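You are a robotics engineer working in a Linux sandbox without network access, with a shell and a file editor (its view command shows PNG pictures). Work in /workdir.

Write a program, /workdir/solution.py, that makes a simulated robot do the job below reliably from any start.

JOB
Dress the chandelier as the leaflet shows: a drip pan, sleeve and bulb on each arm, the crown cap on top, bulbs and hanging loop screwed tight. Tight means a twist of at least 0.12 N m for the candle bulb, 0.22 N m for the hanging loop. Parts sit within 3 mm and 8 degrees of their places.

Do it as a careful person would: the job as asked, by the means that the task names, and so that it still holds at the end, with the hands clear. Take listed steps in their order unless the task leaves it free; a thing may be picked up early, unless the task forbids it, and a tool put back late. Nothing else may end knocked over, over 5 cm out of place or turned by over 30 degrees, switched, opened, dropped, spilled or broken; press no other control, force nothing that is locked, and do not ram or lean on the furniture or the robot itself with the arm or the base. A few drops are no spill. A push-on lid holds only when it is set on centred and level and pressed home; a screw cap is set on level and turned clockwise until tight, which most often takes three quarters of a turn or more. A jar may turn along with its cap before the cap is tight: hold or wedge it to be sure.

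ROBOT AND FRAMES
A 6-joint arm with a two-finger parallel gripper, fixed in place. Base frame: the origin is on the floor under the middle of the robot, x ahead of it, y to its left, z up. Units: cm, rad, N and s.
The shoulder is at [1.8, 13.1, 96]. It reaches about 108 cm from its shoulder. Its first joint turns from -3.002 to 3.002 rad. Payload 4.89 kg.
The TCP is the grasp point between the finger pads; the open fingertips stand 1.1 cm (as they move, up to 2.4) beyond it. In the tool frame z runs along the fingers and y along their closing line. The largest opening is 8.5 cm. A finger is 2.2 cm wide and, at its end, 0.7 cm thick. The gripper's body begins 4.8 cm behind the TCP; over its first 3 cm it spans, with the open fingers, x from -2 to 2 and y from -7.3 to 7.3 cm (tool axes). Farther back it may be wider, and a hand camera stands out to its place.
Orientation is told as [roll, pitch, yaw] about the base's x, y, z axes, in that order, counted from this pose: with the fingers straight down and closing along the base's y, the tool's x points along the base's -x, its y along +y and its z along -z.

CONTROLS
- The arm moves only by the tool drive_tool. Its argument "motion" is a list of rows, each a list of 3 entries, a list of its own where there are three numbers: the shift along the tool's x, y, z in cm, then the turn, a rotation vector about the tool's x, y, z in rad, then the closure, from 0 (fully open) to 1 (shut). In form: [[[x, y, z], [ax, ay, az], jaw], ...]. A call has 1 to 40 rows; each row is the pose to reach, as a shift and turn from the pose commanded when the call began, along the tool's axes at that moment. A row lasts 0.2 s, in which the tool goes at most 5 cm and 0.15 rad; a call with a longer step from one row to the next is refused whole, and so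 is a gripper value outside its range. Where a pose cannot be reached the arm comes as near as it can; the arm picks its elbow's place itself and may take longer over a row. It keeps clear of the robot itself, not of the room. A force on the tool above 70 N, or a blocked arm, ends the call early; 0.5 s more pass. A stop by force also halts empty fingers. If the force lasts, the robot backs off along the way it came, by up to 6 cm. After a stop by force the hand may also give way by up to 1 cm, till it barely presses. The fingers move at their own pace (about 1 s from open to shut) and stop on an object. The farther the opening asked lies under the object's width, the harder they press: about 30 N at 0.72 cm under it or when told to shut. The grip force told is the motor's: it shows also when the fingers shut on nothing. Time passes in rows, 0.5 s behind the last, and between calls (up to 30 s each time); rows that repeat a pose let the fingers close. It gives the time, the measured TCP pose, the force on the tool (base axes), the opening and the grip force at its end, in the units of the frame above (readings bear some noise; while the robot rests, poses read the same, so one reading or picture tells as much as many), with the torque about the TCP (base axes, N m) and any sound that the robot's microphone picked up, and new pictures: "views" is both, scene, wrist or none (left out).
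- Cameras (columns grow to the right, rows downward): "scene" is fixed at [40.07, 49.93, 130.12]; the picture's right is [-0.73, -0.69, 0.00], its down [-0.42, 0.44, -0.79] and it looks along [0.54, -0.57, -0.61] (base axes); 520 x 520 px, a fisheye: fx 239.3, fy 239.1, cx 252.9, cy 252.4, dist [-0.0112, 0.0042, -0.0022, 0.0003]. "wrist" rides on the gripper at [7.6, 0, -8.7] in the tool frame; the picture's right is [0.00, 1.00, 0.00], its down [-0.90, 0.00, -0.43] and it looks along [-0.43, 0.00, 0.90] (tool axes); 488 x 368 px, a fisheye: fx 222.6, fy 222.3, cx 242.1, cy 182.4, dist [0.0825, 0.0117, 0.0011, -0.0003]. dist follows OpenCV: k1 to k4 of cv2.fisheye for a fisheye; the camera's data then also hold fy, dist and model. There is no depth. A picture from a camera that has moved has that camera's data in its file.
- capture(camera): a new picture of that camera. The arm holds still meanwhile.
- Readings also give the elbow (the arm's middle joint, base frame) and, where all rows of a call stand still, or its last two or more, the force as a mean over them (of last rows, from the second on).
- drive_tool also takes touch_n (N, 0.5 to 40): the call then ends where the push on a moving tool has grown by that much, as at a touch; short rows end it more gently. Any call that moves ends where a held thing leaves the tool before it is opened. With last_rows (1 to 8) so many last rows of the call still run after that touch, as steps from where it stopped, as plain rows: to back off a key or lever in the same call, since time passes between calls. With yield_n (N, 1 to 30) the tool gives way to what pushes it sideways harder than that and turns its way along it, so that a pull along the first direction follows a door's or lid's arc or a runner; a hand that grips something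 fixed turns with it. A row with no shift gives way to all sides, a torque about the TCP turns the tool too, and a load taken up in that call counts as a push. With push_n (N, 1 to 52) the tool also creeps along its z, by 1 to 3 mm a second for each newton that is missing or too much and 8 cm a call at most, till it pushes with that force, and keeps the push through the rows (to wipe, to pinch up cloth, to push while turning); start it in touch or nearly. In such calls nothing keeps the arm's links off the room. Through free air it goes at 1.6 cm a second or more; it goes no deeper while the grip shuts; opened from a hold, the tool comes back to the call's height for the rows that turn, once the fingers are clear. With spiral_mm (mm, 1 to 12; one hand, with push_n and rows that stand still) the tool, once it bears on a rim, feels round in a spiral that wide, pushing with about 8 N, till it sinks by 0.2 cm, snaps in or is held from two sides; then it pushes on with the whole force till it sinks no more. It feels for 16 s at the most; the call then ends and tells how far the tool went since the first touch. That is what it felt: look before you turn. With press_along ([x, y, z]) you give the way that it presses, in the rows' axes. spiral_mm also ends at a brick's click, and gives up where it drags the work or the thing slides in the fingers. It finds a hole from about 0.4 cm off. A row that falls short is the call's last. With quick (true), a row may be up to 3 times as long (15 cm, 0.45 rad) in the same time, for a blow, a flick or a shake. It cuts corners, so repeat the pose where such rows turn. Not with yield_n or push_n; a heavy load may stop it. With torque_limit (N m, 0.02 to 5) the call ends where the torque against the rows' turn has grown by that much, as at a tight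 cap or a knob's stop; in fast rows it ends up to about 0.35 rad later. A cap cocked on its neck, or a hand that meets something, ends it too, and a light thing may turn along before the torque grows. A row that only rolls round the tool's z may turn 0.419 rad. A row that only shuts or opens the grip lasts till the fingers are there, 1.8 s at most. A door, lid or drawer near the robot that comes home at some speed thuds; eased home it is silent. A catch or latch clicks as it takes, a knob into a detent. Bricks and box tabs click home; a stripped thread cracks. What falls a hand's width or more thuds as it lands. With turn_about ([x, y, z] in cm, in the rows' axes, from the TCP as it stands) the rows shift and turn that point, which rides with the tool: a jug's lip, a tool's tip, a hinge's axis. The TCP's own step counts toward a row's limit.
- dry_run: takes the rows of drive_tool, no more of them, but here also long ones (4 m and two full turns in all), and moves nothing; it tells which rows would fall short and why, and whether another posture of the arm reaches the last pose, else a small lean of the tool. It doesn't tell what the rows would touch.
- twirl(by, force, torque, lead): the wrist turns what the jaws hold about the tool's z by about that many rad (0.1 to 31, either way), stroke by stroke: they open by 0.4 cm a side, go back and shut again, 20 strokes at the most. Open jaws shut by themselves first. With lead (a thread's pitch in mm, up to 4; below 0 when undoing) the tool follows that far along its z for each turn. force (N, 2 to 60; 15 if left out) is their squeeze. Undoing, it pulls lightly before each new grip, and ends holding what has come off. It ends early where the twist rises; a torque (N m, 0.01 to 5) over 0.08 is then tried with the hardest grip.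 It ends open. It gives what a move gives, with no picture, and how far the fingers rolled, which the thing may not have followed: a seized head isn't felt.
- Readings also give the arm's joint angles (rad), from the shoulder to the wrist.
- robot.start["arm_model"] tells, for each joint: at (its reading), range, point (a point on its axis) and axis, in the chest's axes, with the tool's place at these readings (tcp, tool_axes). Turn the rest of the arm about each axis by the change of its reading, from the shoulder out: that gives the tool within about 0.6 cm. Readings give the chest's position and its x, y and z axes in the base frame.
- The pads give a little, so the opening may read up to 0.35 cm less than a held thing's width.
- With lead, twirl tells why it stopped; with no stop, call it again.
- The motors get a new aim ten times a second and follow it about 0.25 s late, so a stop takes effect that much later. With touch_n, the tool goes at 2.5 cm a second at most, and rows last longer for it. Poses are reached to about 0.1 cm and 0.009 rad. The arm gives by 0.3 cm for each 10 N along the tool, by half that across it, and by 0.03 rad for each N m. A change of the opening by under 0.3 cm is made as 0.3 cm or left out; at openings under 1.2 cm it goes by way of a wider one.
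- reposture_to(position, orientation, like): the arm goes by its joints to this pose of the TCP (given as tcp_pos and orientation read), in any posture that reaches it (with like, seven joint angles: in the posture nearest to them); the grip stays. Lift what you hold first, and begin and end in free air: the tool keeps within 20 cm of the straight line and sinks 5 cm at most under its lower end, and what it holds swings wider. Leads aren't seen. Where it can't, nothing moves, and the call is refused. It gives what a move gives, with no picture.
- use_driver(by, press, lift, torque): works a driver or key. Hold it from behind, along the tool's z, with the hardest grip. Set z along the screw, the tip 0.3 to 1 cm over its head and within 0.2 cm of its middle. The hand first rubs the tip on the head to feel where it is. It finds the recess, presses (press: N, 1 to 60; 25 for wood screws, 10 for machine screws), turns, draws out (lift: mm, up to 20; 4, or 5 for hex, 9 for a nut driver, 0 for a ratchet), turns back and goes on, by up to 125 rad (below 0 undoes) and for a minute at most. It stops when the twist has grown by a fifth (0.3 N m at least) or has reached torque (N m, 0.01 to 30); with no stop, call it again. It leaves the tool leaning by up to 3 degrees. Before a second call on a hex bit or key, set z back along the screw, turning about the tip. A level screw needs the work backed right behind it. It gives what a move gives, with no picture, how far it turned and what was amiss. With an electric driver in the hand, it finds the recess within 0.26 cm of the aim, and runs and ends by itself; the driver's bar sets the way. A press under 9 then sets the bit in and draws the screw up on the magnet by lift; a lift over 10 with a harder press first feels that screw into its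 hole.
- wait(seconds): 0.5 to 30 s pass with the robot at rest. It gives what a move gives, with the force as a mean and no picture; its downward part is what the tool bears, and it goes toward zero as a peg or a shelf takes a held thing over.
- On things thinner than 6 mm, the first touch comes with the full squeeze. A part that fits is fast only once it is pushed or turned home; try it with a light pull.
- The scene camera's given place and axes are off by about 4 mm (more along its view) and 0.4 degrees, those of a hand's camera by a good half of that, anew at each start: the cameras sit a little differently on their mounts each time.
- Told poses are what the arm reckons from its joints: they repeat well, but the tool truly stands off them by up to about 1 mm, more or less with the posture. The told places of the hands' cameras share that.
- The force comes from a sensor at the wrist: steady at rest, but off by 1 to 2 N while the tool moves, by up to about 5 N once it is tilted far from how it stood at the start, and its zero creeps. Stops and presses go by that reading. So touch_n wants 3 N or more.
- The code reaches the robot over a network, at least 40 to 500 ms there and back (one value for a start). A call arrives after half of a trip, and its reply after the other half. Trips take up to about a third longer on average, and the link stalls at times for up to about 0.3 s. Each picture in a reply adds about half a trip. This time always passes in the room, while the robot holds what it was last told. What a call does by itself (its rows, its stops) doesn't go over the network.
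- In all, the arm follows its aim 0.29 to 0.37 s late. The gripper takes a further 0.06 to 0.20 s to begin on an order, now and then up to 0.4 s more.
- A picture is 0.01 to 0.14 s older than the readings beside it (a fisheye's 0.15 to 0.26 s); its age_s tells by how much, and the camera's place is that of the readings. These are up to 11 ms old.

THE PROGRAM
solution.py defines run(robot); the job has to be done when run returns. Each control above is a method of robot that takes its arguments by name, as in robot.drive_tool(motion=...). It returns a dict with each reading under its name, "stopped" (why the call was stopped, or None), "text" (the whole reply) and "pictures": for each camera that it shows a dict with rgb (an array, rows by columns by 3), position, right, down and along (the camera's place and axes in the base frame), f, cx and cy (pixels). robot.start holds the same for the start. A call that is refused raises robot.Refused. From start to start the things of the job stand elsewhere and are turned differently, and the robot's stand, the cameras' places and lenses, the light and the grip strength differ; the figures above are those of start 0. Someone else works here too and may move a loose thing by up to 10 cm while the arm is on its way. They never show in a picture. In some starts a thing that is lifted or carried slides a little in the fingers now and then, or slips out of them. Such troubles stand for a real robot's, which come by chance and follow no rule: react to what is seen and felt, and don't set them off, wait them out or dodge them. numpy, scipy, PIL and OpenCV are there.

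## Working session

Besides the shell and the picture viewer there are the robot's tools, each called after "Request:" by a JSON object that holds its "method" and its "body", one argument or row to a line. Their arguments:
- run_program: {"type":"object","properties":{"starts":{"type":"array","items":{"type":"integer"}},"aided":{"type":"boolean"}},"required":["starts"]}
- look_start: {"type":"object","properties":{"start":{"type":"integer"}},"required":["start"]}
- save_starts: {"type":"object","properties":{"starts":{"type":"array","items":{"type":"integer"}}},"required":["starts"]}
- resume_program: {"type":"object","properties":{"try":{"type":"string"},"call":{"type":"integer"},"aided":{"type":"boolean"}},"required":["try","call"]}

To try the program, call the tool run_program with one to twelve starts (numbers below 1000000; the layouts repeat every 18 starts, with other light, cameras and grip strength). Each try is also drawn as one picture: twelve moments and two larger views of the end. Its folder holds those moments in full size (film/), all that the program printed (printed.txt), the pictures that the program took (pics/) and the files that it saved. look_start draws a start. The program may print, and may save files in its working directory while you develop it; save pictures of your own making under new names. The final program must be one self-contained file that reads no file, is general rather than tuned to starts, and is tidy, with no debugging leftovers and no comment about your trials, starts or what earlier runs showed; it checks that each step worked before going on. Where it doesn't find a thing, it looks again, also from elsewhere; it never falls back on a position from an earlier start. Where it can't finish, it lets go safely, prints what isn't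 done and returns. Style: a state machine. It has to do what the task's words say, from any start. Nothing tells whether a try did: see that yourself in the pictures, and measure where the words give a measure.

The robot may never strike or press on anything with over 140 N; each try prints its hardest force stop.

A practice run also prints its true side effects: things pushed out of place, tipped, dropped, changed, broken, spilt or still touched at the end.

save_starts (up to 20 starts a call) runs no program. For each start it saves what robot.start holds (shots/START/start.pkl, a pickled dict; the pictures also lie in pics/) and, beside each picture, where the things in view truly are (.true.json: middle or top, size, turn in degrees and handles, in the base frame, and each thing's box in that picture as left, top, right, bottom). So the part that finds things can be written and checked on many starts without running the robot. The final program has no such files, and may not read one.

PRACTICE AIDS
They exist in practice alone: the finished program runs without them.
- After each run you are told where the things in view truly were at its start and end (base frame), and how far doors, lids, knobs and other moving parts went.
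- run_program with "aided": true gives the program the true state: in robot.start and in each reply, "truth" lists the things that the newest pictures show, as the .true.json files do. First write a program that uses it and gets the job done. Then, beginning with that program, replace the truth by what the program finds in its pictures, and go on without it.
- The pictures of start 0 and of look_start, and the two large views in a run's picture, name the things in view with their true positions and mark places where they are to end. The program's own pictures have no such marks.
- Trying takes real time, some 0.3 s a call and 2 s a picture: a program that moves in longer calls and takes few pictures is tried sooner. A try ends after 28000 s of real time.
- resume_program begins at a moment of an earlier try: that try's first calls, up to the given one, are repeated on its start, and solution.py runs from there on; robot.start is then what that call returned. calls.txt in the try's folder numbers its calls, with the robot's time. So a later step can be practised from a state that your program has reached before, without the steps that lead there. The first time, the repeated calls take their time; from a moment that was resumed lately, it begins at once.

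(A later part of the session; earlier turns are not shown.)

```bash
cd /workdir/dev; ls; wc -l src/*.py; grep -E "PLAN|TOWED|MISHAP" ../runs/029_start*/log.txt | cut -c1-260
```

```text
a1.py
base.py
build.sh
bundle.py
c1.py
cam.py
drops.py
e1.py
e10.py
e11.py
e12.py
e13.py
e14.py
e15.py
e16.py
e17.py
e2.py
e3.py
e4.py
e5.py
e6.py
e7.py
e8.py
e9.py
e_survey.py
ed.py
f1.py
f2.py
f3.py
f4.py
f5.py
f6.py
f7.py
g1.py
g2.py
g3.py
g4.py
g5.py
g6.py
h1.py
h2.py
inhand.py
kin.py
lib.py
m.png
m2.png
mis.py
mock0.py
mont.py
n1.py
o1.txt
o2.txt
odd.py
p0.py
p1.py
p2.py
p3.py
p4.py
p5.py
p6.py
p7.py
par.sh
patch.py
patch2.py
patch3.py
patch4.py
probe.py
q1.py
q10.py
q11.py
q2.py
q3.py
q4.py
q5.py
q6.py
q7.py
q8.py
q9.py
rec.py
s1.txt
s2.txt
sc.py
sc2.py
sheet.py
sheet_scene0.png
sheet_scene1.png
sheet_wrist0.png
sheet_wrist1.png
shots.py
slips.py
src
src_021
src_025
src_027
src_028
st1.py
survey_prog.py
synth.py
t.py
t1.py
t2.py
t3.py
t4.py
t5.py
t6.py
t7.py
tm.py
truth.py
v1.py
w.sh
  178 src/10_head.py
   40 src/20_hand.py
  149 src/30_shapes.py
  211 src/40_view.py
  206 src/50_world.py
  381 src/55_plan.py
   73 src/60_arm.py
  434 src/70_job.py
 1672 total
../runs/029_start27/log.txt:PLAN candle bulb hook 40.0 along 0.83
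../runs/029_start27/log.txt:TOWED candle bulb from [65.57  6.9  75.73] meant [77.16 10.01 75.73] is [67.41 11.43 75.73] off 9.9
../runs/029_start27/log.txt:PLAN crown cap hook -70.0 along 0.0
../runs/029_start27/log.txt:TOWED crown cap from [45.07 38.   74.62] meant [36.59 46.48 74.62] is [42.8  40.73 74.62] off 8.5
../runs/029_start27/log.txt:PLAN hanging loop hook 40.0 along 0.57
../runs/029_start27/log.txt:TOWED hanging loop from [75.46 54.08 74.99] meant [69.46 43.69 74.99] is [69.4  48.72 74.99] off 5.0
../runs/029_start27/log.txt:PLAN candle bulb hook -70.0 along 0.63
../runs/029_start27/log.txt:TOWED candle bulb from [50.47 27.14 75.73] meant [47.37 38.73 75.73] is [44.06 31.77 75.73] off 7.7
../runs/029_start27/log.txt:PLAN drip pan hook 40.0 along 0.0
../runs/029_start27/log.txt:TOWED drip pan from [22.66 61.35 74.96] meant [16.66 71.75 74.96] is [16.48 71.39 74.96] off 0.4
../runs/029_start54/log.txt:PLAN candle bulb hook -60.0 along 0.95
../runs/029_start54/log.txt:TOWED candle bulb from [ 82.49 -11.06  75.73] meant [92.89 -5.06 75.73] is [87.76  2.37 75.73] off 9.0
../runs/029_start54/log.txt:PLAN crown cap hook -70.0 along 0.0
../runs/029_start54/log.txt:TOWED crown cap from [ 58.   -41.56  74.62] meant [ 66.48 -33.08  74.62] is [ 60.8  -38.58  74.62] off 7.9
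../runs/029_start54/log.txt:PLAN hanging loop hook -40.0 along 0.08
../runs/029_start54/log.txt:TOWED hanging loop from [ 73.61 -39.22  74.99] meant [ 85.61 -39.22  74.99] is [ 83.29 -38.05  74.99] off 2.6
../runs/029_start54/log.txt:PLAN drip pan hook 40.0 along 0.0
../runs/029_start54/log.txt:TOWED drip pan from [72.18 17.84 74.96] meant [83.77 20.95 74.96] is [83.28 21.69 74.96] off 0.9
../runs/029_start56/log.txt:PLAN candle bulb hook 40.0 along 0.04
../runs/029_start56/log.txt:TOWED candle bulb from [ 57.43 -32.13  75.73] meant [ 47.04 -26.13  75.73] is [ 46.49 -24.75  75.73] off 1.5
../runs/029_start56/log.txt:PLAN crown cap hook -40.0 along 0.0
../runs/029_start56/log.txt:TOWED crown cap from [ 35.83 -44.21  74.62] meant [ 24.24 -47.32  74.62] is [ 31.56 -42.71  74.62] off 8.7
../runs/029_start56/log.txt:PLAN hanging loop hook 60.0 along 0.12
../runs/029_start56/log.txt:TOWED hanging loop from [ 52.56 -57.52  74.99] meant [ 42.17 -51.52  74.99] is [ 50.61 -56.19  74.99] off 9.6
../runs/029_start56/log.txt:PLAN candle bulb hook -40.0 along 0.46
../runs/029_start56/log.txt:TOWED candle bulb from [ 27.98 -40.06  75.73] meant [ 17.59 -46.06  75.73] is [ 16.83 -42.07  75.73] off 4.1
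../runs/029_start56/log.txt:PLAN drip pan hook 0.0 along 0.0
../runs/029_start56/log.txt:TOWED drip pan from [ 22.87 -33.8   74.96] meant [ 25.97 -45.39  74.96] is [ 25.84 -45.44  74.96] off 0.1
../runs/029_start58/log.txt:PLAN crown cap hook 60.0 along 0.0
../runs/029_start58/log.txt:TOWED crown cap from [ 60.09 -61.55  74.62] meant [ 54.09 -71.94  74.62] is [ 59.12 -63.63  74.62] off 9.7
../runs/029_start58/log.txt:PLAN hanging loop hook 60.0 along 0.87
../runs/029_start58/log.txt:TOWED hanging loop from [ 54.42 -42.53  74.99] meant [ 57.53 -54.12  74.99] is [ 55.06 -43.98  74.99] off 10.4
../runs/029_start58/log.txt:PLAN drip pan hook -40.0 along 0.0
../runs/029_start58/log.txt:TOWED drip pan from [ 50.44 -25.43  74.96] meant [ 58.92 -16.94  74.96] is [ 58.02 -16.86  74.96] off 0.9
```

```bash
cd /workdir/dev; cat src/10_head.py src/20_hand.py src/30_shapes.py
```

```text
"""Dresses a four-light chandelier: drip pans, sleeves, bulbs, crown cap, hanging loop, in the leaflet's order.

The wrist camera surveys the table and calibrates itself on the chandelier. Each part is then measured, picked,
measured again in the hand, put on and checked; bulbs and loop are turned until the wrist feels them tight.
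Lengths are in cm, angles in rad, all in the base frame unless a name says otherwise.
"""
import copy
import itertools
import math
from collections import namedtuple
from dataclasses import dataclass

import cv2
import numpy as np
from scipy.spatial import cKDTree
from scipy.spatial.transform import Rotation

UP = np.array([0., 0., 1.])
TABLE = 74.0


# ---------------------------------------------------------------- geometry

def unit(v):
    return v / np.linalg.norm(v, axis=-1, keepdims=True)


def heading(angle):
    return np.array([math.cos(angle), math.sin(angle), 0.])


def bearing(v):
    return math.atan2(v[1], v[0])


def turn(vector):
    return Rotation.from_rotvec(vector).as_matrix()


def turn_of(matrix):
    return Rotation.from_matrix(matrix).as_rotvec()


def axes(z, x):
    """The frame with this z axis whose x axis is nearest to x."""
    z = unit(np.asarray(z, float))
    x = unit(x - z * (x @ z))
    return np.column_stack([x, np.cross(z, x), z])


def shortest_turn(a, b):
    """The rotation that takes direction a to direction b."""
    normal = np.cross(a, b)
    sine = np.linalg.norm(normal)
    return turn(normal / max(sine, 1e-9) * math.atan2(sine, a @ b))


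def hand_axes(azimuth, tilt=0., roll=0.):
    """Tool axes: the camera looks toward azimuth, the fingers swing that way by tilt, and the jaws slope by roll."""
    angles = np.stack(np.broadcast_arrays(roll, -tilt, azimuth), -1)
    return Rotation.from_euler('xyz', angles).as_matrix() * (-1, 1, -1)


class Pose(namedtuple('Pose', 'p R')):
    """A place p and axes R (as columns), or a whole array of them."""

    @staticmethod
    def stack(poses):
        return Pose(np.array([a.p for a in poses]), np.array([a.R for a in poses]))

    def at(self, index):
        return Pose(self.p[index], self.R[index])

    def __mul__(self, other):
        return Pose(self.p + (self.R @ other.p[..., None])[..., 0], self.R @ other.R)

    def inverse(self):
        return Pose(-self.R.T @ self.p, self.R.T)

    def apply(self, points):
        return points @ self.R.T + self.p

    def moved(self, shift):
        p = self.p + shift
        return Pose(p, np.broadcast_to(self.R, p.shape + (3,)).copy())

    def turned(self, rotation, about):
        return Pose(about + rotation @ (self.p - about), rotation @ self.R)

    def blend(self, other, share):
        return Pose(self.p + share * (other.p - self.p), self.R @ turn(share * turn_of(self.R.T @ other.R)))

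    def gap(self, other):
        """Distance and angle to another pose."""
        return np.linalg.norm(other.p - self.p), np.linalg.norm(turn_of(self.R.T @ other.R))


def along(poses, step, angle):
    """The straight legs between poses, cut into pieces no longer than step and angle; without the first pose."""
    cut = []
    for a, b in zip(poses, poses[1:]):
        distance, swing = a.gap(b)
        n = max(1, math.ceil(distance / step), math.ceil(swing / angle))
        cut += [a.blend(b, i / n) for i in range(1, n)] + [b]
    return cut


class Kinematics:
    """Closed-form model of the six-joint arm, sized from the robot's own description."""
    LIVE = [0, 1, 3, 4, 5, 6]
    # The number and radius of the spheres along upper arm, elbow, forearm and the three wrist housings.
    LINKS = [(6, 7.), (2, 7.), (13, 6.4), (5, 4.7), (6, 4.7), (6, 4.5)]
    RADII = np.concatenate([[radius] * count for count, radius in LINKS])
    NEAR_HAND = np.s_[17:23]        # those of them that the hand and its camera can fold back onto

    def __init__(self, start):
        model = start['arm_model']
        point, axis = np.array(model['point'])[self.LIVE], np.array(model['axis'])[self.LIVE]
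        self.low, self.high = np.array(model['range'])[self.LIVE].T
        self.origin = np.array(start['chest position']) + point[0]

        def across(v):
            return np.linalg.norm(v - axis[1] * (v @ axis[1]))
        wrist = point[4] + axis[4] * ((point[5] - point[4]) @ axis[4])
        self.upper, self.fore = across(point[2] - point[1]), across(point[3] - point[2])
        self.side = (wrist - point[0]) @ axis[1]
        self.link = across(wrist - point[3])
        self.hand = np.linalg.norm(np.array(model['tcp']) - wrist)

    def chain(self, q):
        """For joint angles (n, 6): the tool's poses, and the centres (n, m, 3) of the spheres that enclose the arm."""
        zero = np.zeros(len(q))
        out = np.stack([np.cos(q[:, 0]), np.sin(q[:, 0]), zero], 1)
        side = np.stack([-out[:, 1], out[:, 0], zero], 1)

        def lean(a):
            return out * np.sin(a)[:, None] + UP * np.cos(a)[:, None]
        pitch = q[:, 1] + q[:, 2] - q[:, 3]
        elbow = self.origin + self.upper * lean(q[:, 1])
        end = elbow + self.fore * lean(q[:, 1] + q[:, 2])
        link = lean(pitch + np.pi / 2)
        knee = end + self.side * side
        wrist = knee + self.link * link
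        z = lean(pitch + np.pi) * np.sin(q[:, 4:5]) + side * np.cos(q[:, 4:5])
        x = -link * np.cos(q[:, 5:]) - np.cross(z, link) * np.sin(q[:, 5:])
        links = [((self.origin + elbow) / 2 + 13.8 * side, elbow + 13.8 * side), (elbow + 10 * side, elbow + 4 * side),
                 (elbow + .6 * side, end + .6 * side + 1.4 * unit(end - elbow)), (end, knee),
                 (knee - 3.5 * link, wrist), (wrist - 3.5 * z, wrist + 12 * z)]
        centres = np.hstack([np.linspace(a, b, count, axis=1) for (a, b), (count, _) in zip(links, self.LINKS)])
        return Pose(wrist + self.hand * z, np.stack([x, np.cross(z, x), z], 2)), centres

    def solve(self, poses):
        """Joint angles (n, 6) for poses, and how far (rad) each stays from limits and singular postures."""
        p, R = poses.p.reshape(-1, 3), poses.R.reshape(-1, 3, 3)
        x, z = R[:, :, 0], R[:, :, 2]
        w = p - self.hand * z - self.origin
        flat = np.maximum(np.hypot(w[:, 0], w[:, 1]), self.side + 1e-6)
        q1 = np.arctan2(w[:, 1], w[:, 0]) - np.arcsin(self.side / flat)
        out = np.stack([np.cos(q1), np.sin(q1), 0 * q1], 1)
        q5 = np.arccos(np.clip(z[:, 1] * out[:, 0] - z[:, 0] * out[:, 1], -1, 1))
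        pitch = np.arctan2(-(z * out).sum(1), -z[:, 2])
        link = out * np.cos(pitch)[:, None] - UP * np.sin(pitch)[:, None]
        q6 = np.arctan2(-(x * np.cross(z, link)).sum(1), -(x * link).sum(1))
        w = w - self.link * link
        r, h = (w * out).sum(1), w[:, 2]
        bend = (r * r + h * h - self.upper ** 2 - self.fore ** 2) / (2 * self.upper * self.fore)
        q3 = np.arccos(np.clip(bend, -1, 1))
        q2 = np.arctan2(r, h) - np.arctan2(self.fore * np.sin(q3), self.upper + self.fore * np.cos(q3))
        q = np.stack([q1, q2, q3, q2 + q3 - pitch, q5, q6], 1)
        slack = np.minimum(q - self.low, self.high - q).min(1) - .04
        return q, np.minimum.reduce([slack, q3 - .15, 2.55 - q3, q5 - .35, np.pi - .35 - q5])

    def outward(self, point):
        """The azimuth in which the arm points when the hand is over this point."""
        w = point[:2] - self.origin[:2]
        return bearing(w) - math.asin(min(1., self.side / np.linalg.norm(w)))


# ---------------------------------------------------------------- the hand

OPEN = 8.5
PAD = 1.1           # half the width of a finger pad


def fingertip(opening):
    """How far the fingertips stand beyond the TCP; the linkage pushes them out as it closes."""
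    return math.sqrt(5.71 ** 2 - (opening / 2 - .54) ** 2) - 3.19


def hand_boxes(opening):
    """Boxes (n, 2, 3: low and high corner) that enclose the gripper and its camera, in the tool frame."""
    h, tip = opening / 2, fingertip(opening)
    wide = 6.4 + .12 * opening
    finger = [[(-PAD, h, tip - 1.6), (PAD, h + .8, tip)],
              [(-1.3, h, tip - 4.2), (1.3, h + 1.45, tip - 1.6)],
              [(-2, h, -4.8), (2, h + 3.2, tip - 4)],
              [(-1.45, h, -4.8), (1.45, (h + 3.2 + wide) / 2, -3.1)]]
    mirrored = [[(a[0], -b[1], a[2]), (b[0], -a[1], b[2])] for a, b in finger]
    body = [[(-2, -h - 2.8, -9.9), (2, h + 2.8, -4.8)],
            [(-1.45, -wide, -9.9), (1.45, wide, -4.8)],
            [(-5.9, -2.2, -12.8), (3.3, 2.2, -6.4)],
            [(3.3, -1., -13.2), (7., 1., -10.5)],
            [(6.3, -1.6, -12.2), (10.2, 1.6, -8.2)]]
    return np.array(finger + mirrored + body)


def hand_gap(poses, opening, spheres):
    """How far the hand stays from some spheres in each of a row of poses, up to a few cm."""
    gap, boxes, middles = np.full(len(poses.p), 3.), hand_boxes(opening), poses.p - 4 * poses.R[:, :, 2]
    spheres = spheres[((spheres[:, :3] > middles.min(0) - 17) & (spheres[:, :3] < middles.max(0) + 17)).all(1)]
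    local = np.float32(spheres[:, :3]) @ np.float32(poses.R) - np.float32(poses.p[:, None] @ poses.R)
    x, y, z = local[..., 0], local[..., 1], local[..., 2]
    pose, sphere = np.nonzero((abs(x - 2) < 11) & (abs(y) < 10.5) & (abs(z + 5.5) < 11))
    x, y, z = (abs(v[pose, sphere] - np.float32((low + high) / 2)[:, None]) - np.float32((high - low) / 2)[:, None]
               for v, (low, high) in zip((x, y, z), boxes.T))
    outside = np.sqrt(np.maximum(x, 0) ** 2 + np.maximum(y, 0) ** 2 + np.maximum(z, 0) ** 2)
    np.minimum.at(gap, pose, (outside + np.minimum(np.maximum(np.maximum(x, y), z), 0)).min(0) - spheres[sphere, 3])
    return gap
# ---------------------------------------------------------------- the things

def lathe(*profile, at=(0, 0)):
    """Points on the surface of revolution with these (radius, height) corners."""
    a = np.linspace(0, 2 * np.pi, 40, endpoint=False)
    return np.vstack([np.column_stack([at[0] + r * np.cos(a), at[1] + r * np.sin(a), 0 * a + z]) for r, z in profile])


def corners(low, high):
    return np.array(list(itertools.product(*zip(low, high))), float)


def hoop(radius, z, size, n):
    """Spheres (rows of x, y, z, radius) round a level circle."""
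    return np.array([[*(radius * heading(2 * np.pi * i / n))[:2], z, size] for i in range(n)])


def beads(*path):
    """Overlapping spheres along a path of (x, y, z, radius)."""
    path = np.array(path, float)
    return np.vstack([np.linspace(a, b, 2 + int(np.linalg.norm((b - a)[:3]) / min(a[3], b[3])), endpoint=False)
                      for a, b in zip(path, path[1:])] + [path[-1:]])


def slab(length, width, top, size):
    """Spheres that fill a plate up to its top."""
    x, y = (np.linspace(size * .8 - s / 2, s / 2 - size * .8, round(s / size / 1.3)) for s in (length, width))
    return np.array([[a, b, top - size * .85, size] for a in x for b in y])


def placed(pose, spheres):
    return np.column_stack([pose.apply(spheres[:, :3]), spheres[:, 3]])


def fourfold(spheres):
    return np.vstack([placed(Pose(np.zeros(3), turn(UP * i * np.pi / 2)), spheres) for i in range(4)])


# A shape has convex pieces, each with its colour, for its outline; spheres for clearance; and its ways of resting.
# A part's own z is its axis, and its origin is the end that goes on first.
@dataclass(eq=False)
class Shape:
    name: str
    pieces: list
    spheres: np.ndarray
    rests: list


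UPRIGHT = Pose(np.zeros(3), np.eye(3))


def upside_down(height):
    return Pose(UP * height, turn([np.pi, 0, 0]))


def lying(middle, height, droop=0.):
    """Resting along x, with the axis at this height at its middle."""
    R = turn([0, np.pi / 2 + droop, 0]) @ turn(UP * np.pi / 2)
    return Pose(UP * height - R @ (UP * middle), R)


GLASS = [(.9, 2.2), (1.42, 3.3), (1.68, 4.3), (1.74, 5.15), (1.66, 6.1), (1.42, 7.2), (.92, 8.5), (.28, 9.6), (.1, 9.7)]
RING = placed(Pose(UP * 3.9, turn([np.pi / 2, 0, 0])), hoop(1.695, 0, .385, 32))
BALL = np.array([heading(i * 2.4) * math.sqrt(1 - z * z) + UP * z for i, z in enumerate(np.linspace(-1, 1, 60))])

PAN = Shape('drip pan', [('bronze', lathe((1.9, 0), (2.81, .75), (2.81, 1.6)))],
            np.vstack([hoop(2.4, 1.2, .45, 24), hoop(1.6, .55, .5, 14)]), [UPRIGHT, upside_down(1.6)])
SLEEVE = Shape('candle sleeve', [('pale', lathe((1.26, 0), (1.26, 7.12)))],
               np.vstack([beads((0, 0, 1.2, 1.28), (0, 0, 5.9, 1.28)), hoop(.9, 6.8, .38, 10), hoop(.9, .3, .38, 10)]),
               [UPRIGHT, lying(3.55, 1.2)])
BULB = Shape('candle bulb', [('white', lathe(*GLASS)), ('white', lathe((.85, 1.5), (.9, 2.3))),
                             ('pale', lathe((.25, 0), (.53, .4), (.53, 1.6)))],
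             beads((0, 0, .5, .58), (0, 0, 1.3, .6), (0, 0, 2.2, 1.05), (0, 0, 3.5, 1.45), (0, 0, 5.15, 1.75),
                   (0, 0, 7, 1.42), (0, 0, 8.4, .92), (0, 0, 9.3, .42)), [lying(4.85, 1.73)])
CAP = Shape('crown cap', [('bronze', lathe((2.38, 0), (2.38, .91), (.9, 1.5)))],
            np.vstack([hoop(1.98, .48, .47, 20), hoop(1.1, .9, .55, 10)]), [UPRIGHT, upside_down(1.5)])
LOOP = Shape('hanging loop', [('pale', lathe((1.4, 0), (1.4, .9), (1.15, 1.55), (.7, 2.2))),
                              ('pale', (RING[:, None, :3] + .385 * BALL).reshape(-1, 3))],
             np.vstack([RING, hoop(.97, .45, .47, 10), [[0, 0, 1.15, 1.2]]]), [lying(3., 1., .227)])
ORDER = [PAN] * 4 + [SLEEVE] * 4 + [BULB] * 4 + [CAP, LOOP]

SOCKET_RADIUS, SOCKET_TOP, STUD_TOP = 14., 15.88, 25.92
SOCKET = Shape('socket', [('dark', lathe((.9, 8.78), (.9, SOCKET_TOP)))],
               np.vstack([beads((0, 0, 9.4, .95), (0, 0, SOCKET_TOP - .9, .95)), hoop(.6, SOCKET_TOP - .3, .35, 8)]), [])
STUD = Shape('stud', [('brass', lathe((.47, 23.3), (.47, STUD_TOP)))], beads((0, 0, 23.5, .5), (0, 0, STUD_TOP - .4, .5)), [])
SOCKETS = Shape('sockets', [('dark', SOCKET.pieces[0][1] + SOCKET_RADIUS * heading(i * np.pi / 2)) for i in range(4)],
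                fourfold(SOCKET.spheres + (SOCKET_RADIUS, 0, 0, 0)), [UPRIGHT])
DIAGONAL = Pose(np.zeros(3), turn(UP * np.pi / 4))
ARM = [(2.4, 6), (3.4, 7), (4.65, 7.3), (5.7, 6.55), (8.2, 4), (9.5, 3), (11, 2.6), (12.5, 3.05), (13.4, 4.2), (14, 6.3), (14, 8)]
WIRE = [(7.4, 4.9), (6.5, 7.85), (5.9, 11.1), (5.4, 18.1), (4.9, 20.4), (3.75, 21.7), (2.3, 22.1)]
BRANCH = np.vstack([beads(*((r, 0, z, .48) for r, z in ARM)), beads(*((r, 0, z, .45) for r, z in WIRE)),
                    hoop(.8, 8.4, .45, 8) + (SOCKET_RADIUS, 0, 0, 0), [[6.9, 0, .75, .58]]])
STEM = np.vstack([beads((0, 0, 1, 1.7), (0, 0, 6, 2.1)), hoop(2, 7.4, .7, 14), beads((0, 0, 8, .9), (0, 0, 21, .9)),
                  hoop(1.3, 22.5, .85, 10), hoop(1.3, 21.6, .85, 10)])
CHANDELIER = Shape('chandelier', SOCKETS.pieces + STUD.pieces + [('dark', DIAGONAL.apply(corners((-6, -6, 0), (6, 6, .6))))],
                   np.vstack([SOCKETS.spheres, STUD.spheres, fourfold(BRANCH), STEM, placed(DIAGONAL, slab(12, 12, .85, .6))]),
                   [UPRIGHT])

BLOCK = Shape('bulb block', [('wood', corners((-14, -3, 0), (14, 3, 2.6)))],
              np.vstack([slab(28, 6, 2.6, .65), slab(28, 6, 1.4, .65)]), [UPRIGHT])
BOARD = Shape('peg board', [('wood', corners((-14, -3, 0), (14, 3, 1.2)))],
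              np.vstack([slab(28, 6, 1.2, .65)] + [[[x, 0, 2.1, .75]] for x in (-11, -3.65, 3.65, 11)]), [UPRIGHT])
LEANING = Pose(np.array([0, 9.1, 12.7]), turn([.947, 0, 0]))
LEAFLET = Shape('leaflet', [('white', LEANING.apply(corners((-20.9, -15.6, -.1), (20.9, 15.6, 0)))),
                            ('white', corners((-20.9, 0, 0), (20.9, 18.2, .1)))],
                np.vstack([placed(LEANING, slab(42.4, 31.8, .4, 1.4)), beads((-20, 2, 0, 1.3), (-20, 17.5, 0, 1.3)),
                           beads((20, 2, 0, 1.3), (20, 17.5, 0, 1.3))]), [UPRIGHT])


def station(height, tilt=0.):
    return Pose(UP * height, turn([tilt, 0, 0]))


# A grip closes across the z axis of a frame in the part, centred on its origin unless aside says otherwise. Its pitch,
# in degrees, is the angle between the fingers and this axis, positive with the camera low: best, least and greatest.
# Skew is how many degrees the pads may be off parallel to it.
# A part goes onto the chandelier only in a firm grip; the others serve to move it out of a corner.
Grip = namedtuple('Grip', 'frame width best least most firm skew aside', defaults=(False, 0., 0.))
EYE = station(3.9, -1.798)
GRIPS = {PAN: [Grip(station(1.3), 5.55, 0, 0, 48, True), Grip(station(.4, np.pi), 5.55, 45, 0, 50)],
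         SLEEVE: [Grip(station(6.), 2.5, 10, 0, 150, True, 7), Grip(station(4.4), 2.5, 45, 30, 150, True, 7)],
         BULB: [Grip(station(5.15), 3.45, 45, 0, 150, True), Grip(station(7.2), 3.3, 90, 25, 150),
                Grip(station(3.2), 3.3, 90, 25, 150), Grip(station(.3), 1.3, 90, 60, 155)],
         CAP: [Grip(station(.7), 4.7, 0, 0, 30, True), Grip(station(.9), 4.7, 30, 30, 55), Grip(station(.3, np.pi), 4.7, 48, 0, 55)],
         LOOP: [Grip(station(.7), 2.6, 68, 60, 155, True), Grip(station(.3), 2.8, 110, 60, 160, skew=15),
                Grip(EYE, 4.15, 0, 0, 30), Grip(EYE, 1.45, 0, 0, 30, aside=1.4), Grip(EYE, 1.45, 0, 0, 30, aside=-1.4)]}
# A sleeve is taken by its very end, straight or slanting, to lengthen the hand.
HOOKS = [Grip(station(6.9), 2.5, pitch, abs(pitch) - 15, abs(pitch) + 15) for pitch in (0, 40, -40, 70, -70)]

# An upturned part topples right way up when it is set on edge, tilted by no more than this.
TOPPLES = {PAN: 1.32, CAP: 1.05}

# How a part is mounted: what shows of its post; and the heights of its origin above the table where it meets the
# post, below which it is surely on, where it comes to rest, and where it ends.
Mount = namedtuple('Mount', 'post entry caught rest home')
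SLEEVED = Shape('sleeved socket', [('pale', lathe((1.26, 9.4), (1.26, 16.27)))], SOCKET.spheres, [])
CAPPED = Shape('capped stud', STUD.pieces + [('bronze', CAP.pieces[0][1] + UP * 23.27)], STUD.spheres, [])
MOUNTS = {PAN: Mount(SOCKET, SOCKET_TOP, 13., 8.8, 8.8),
          SLEEVE: Mount(SOCKET, SOCKET_TOP, 12.5, 9.15, 9.15),
          BULB: Mount(SLEEVED, 16.3, 15.95, 15.55, 14.85),
          CAP: Mount(STUD, STUD_TOP, 23.9, 23.27, 23.27),
          LOOP: Mount(CAPPED, STUD_TOP, 25.78, 25.6, 24.7)}

# How a part is screwed: the height on it that the fingertips reach down to, its width there, the openings that hold
# and clear it, the hand's tilts in degrees, the thread's lead per turn, and the twist in N m that it is given.
Thread = namedtuple('Thread', 'height width holding clearing tilts lead twist')
NOTCHES = 144       # steps of the hand in one turn
THREADS = {BULB: Thread(3.9, 3.45, 2.8, 5., (0, 8, 16, 24, 32, 40), .25, .19),
           LOOP: Thread(2.75, .77, 0., 5.5, (0,), .15, .38)}
```

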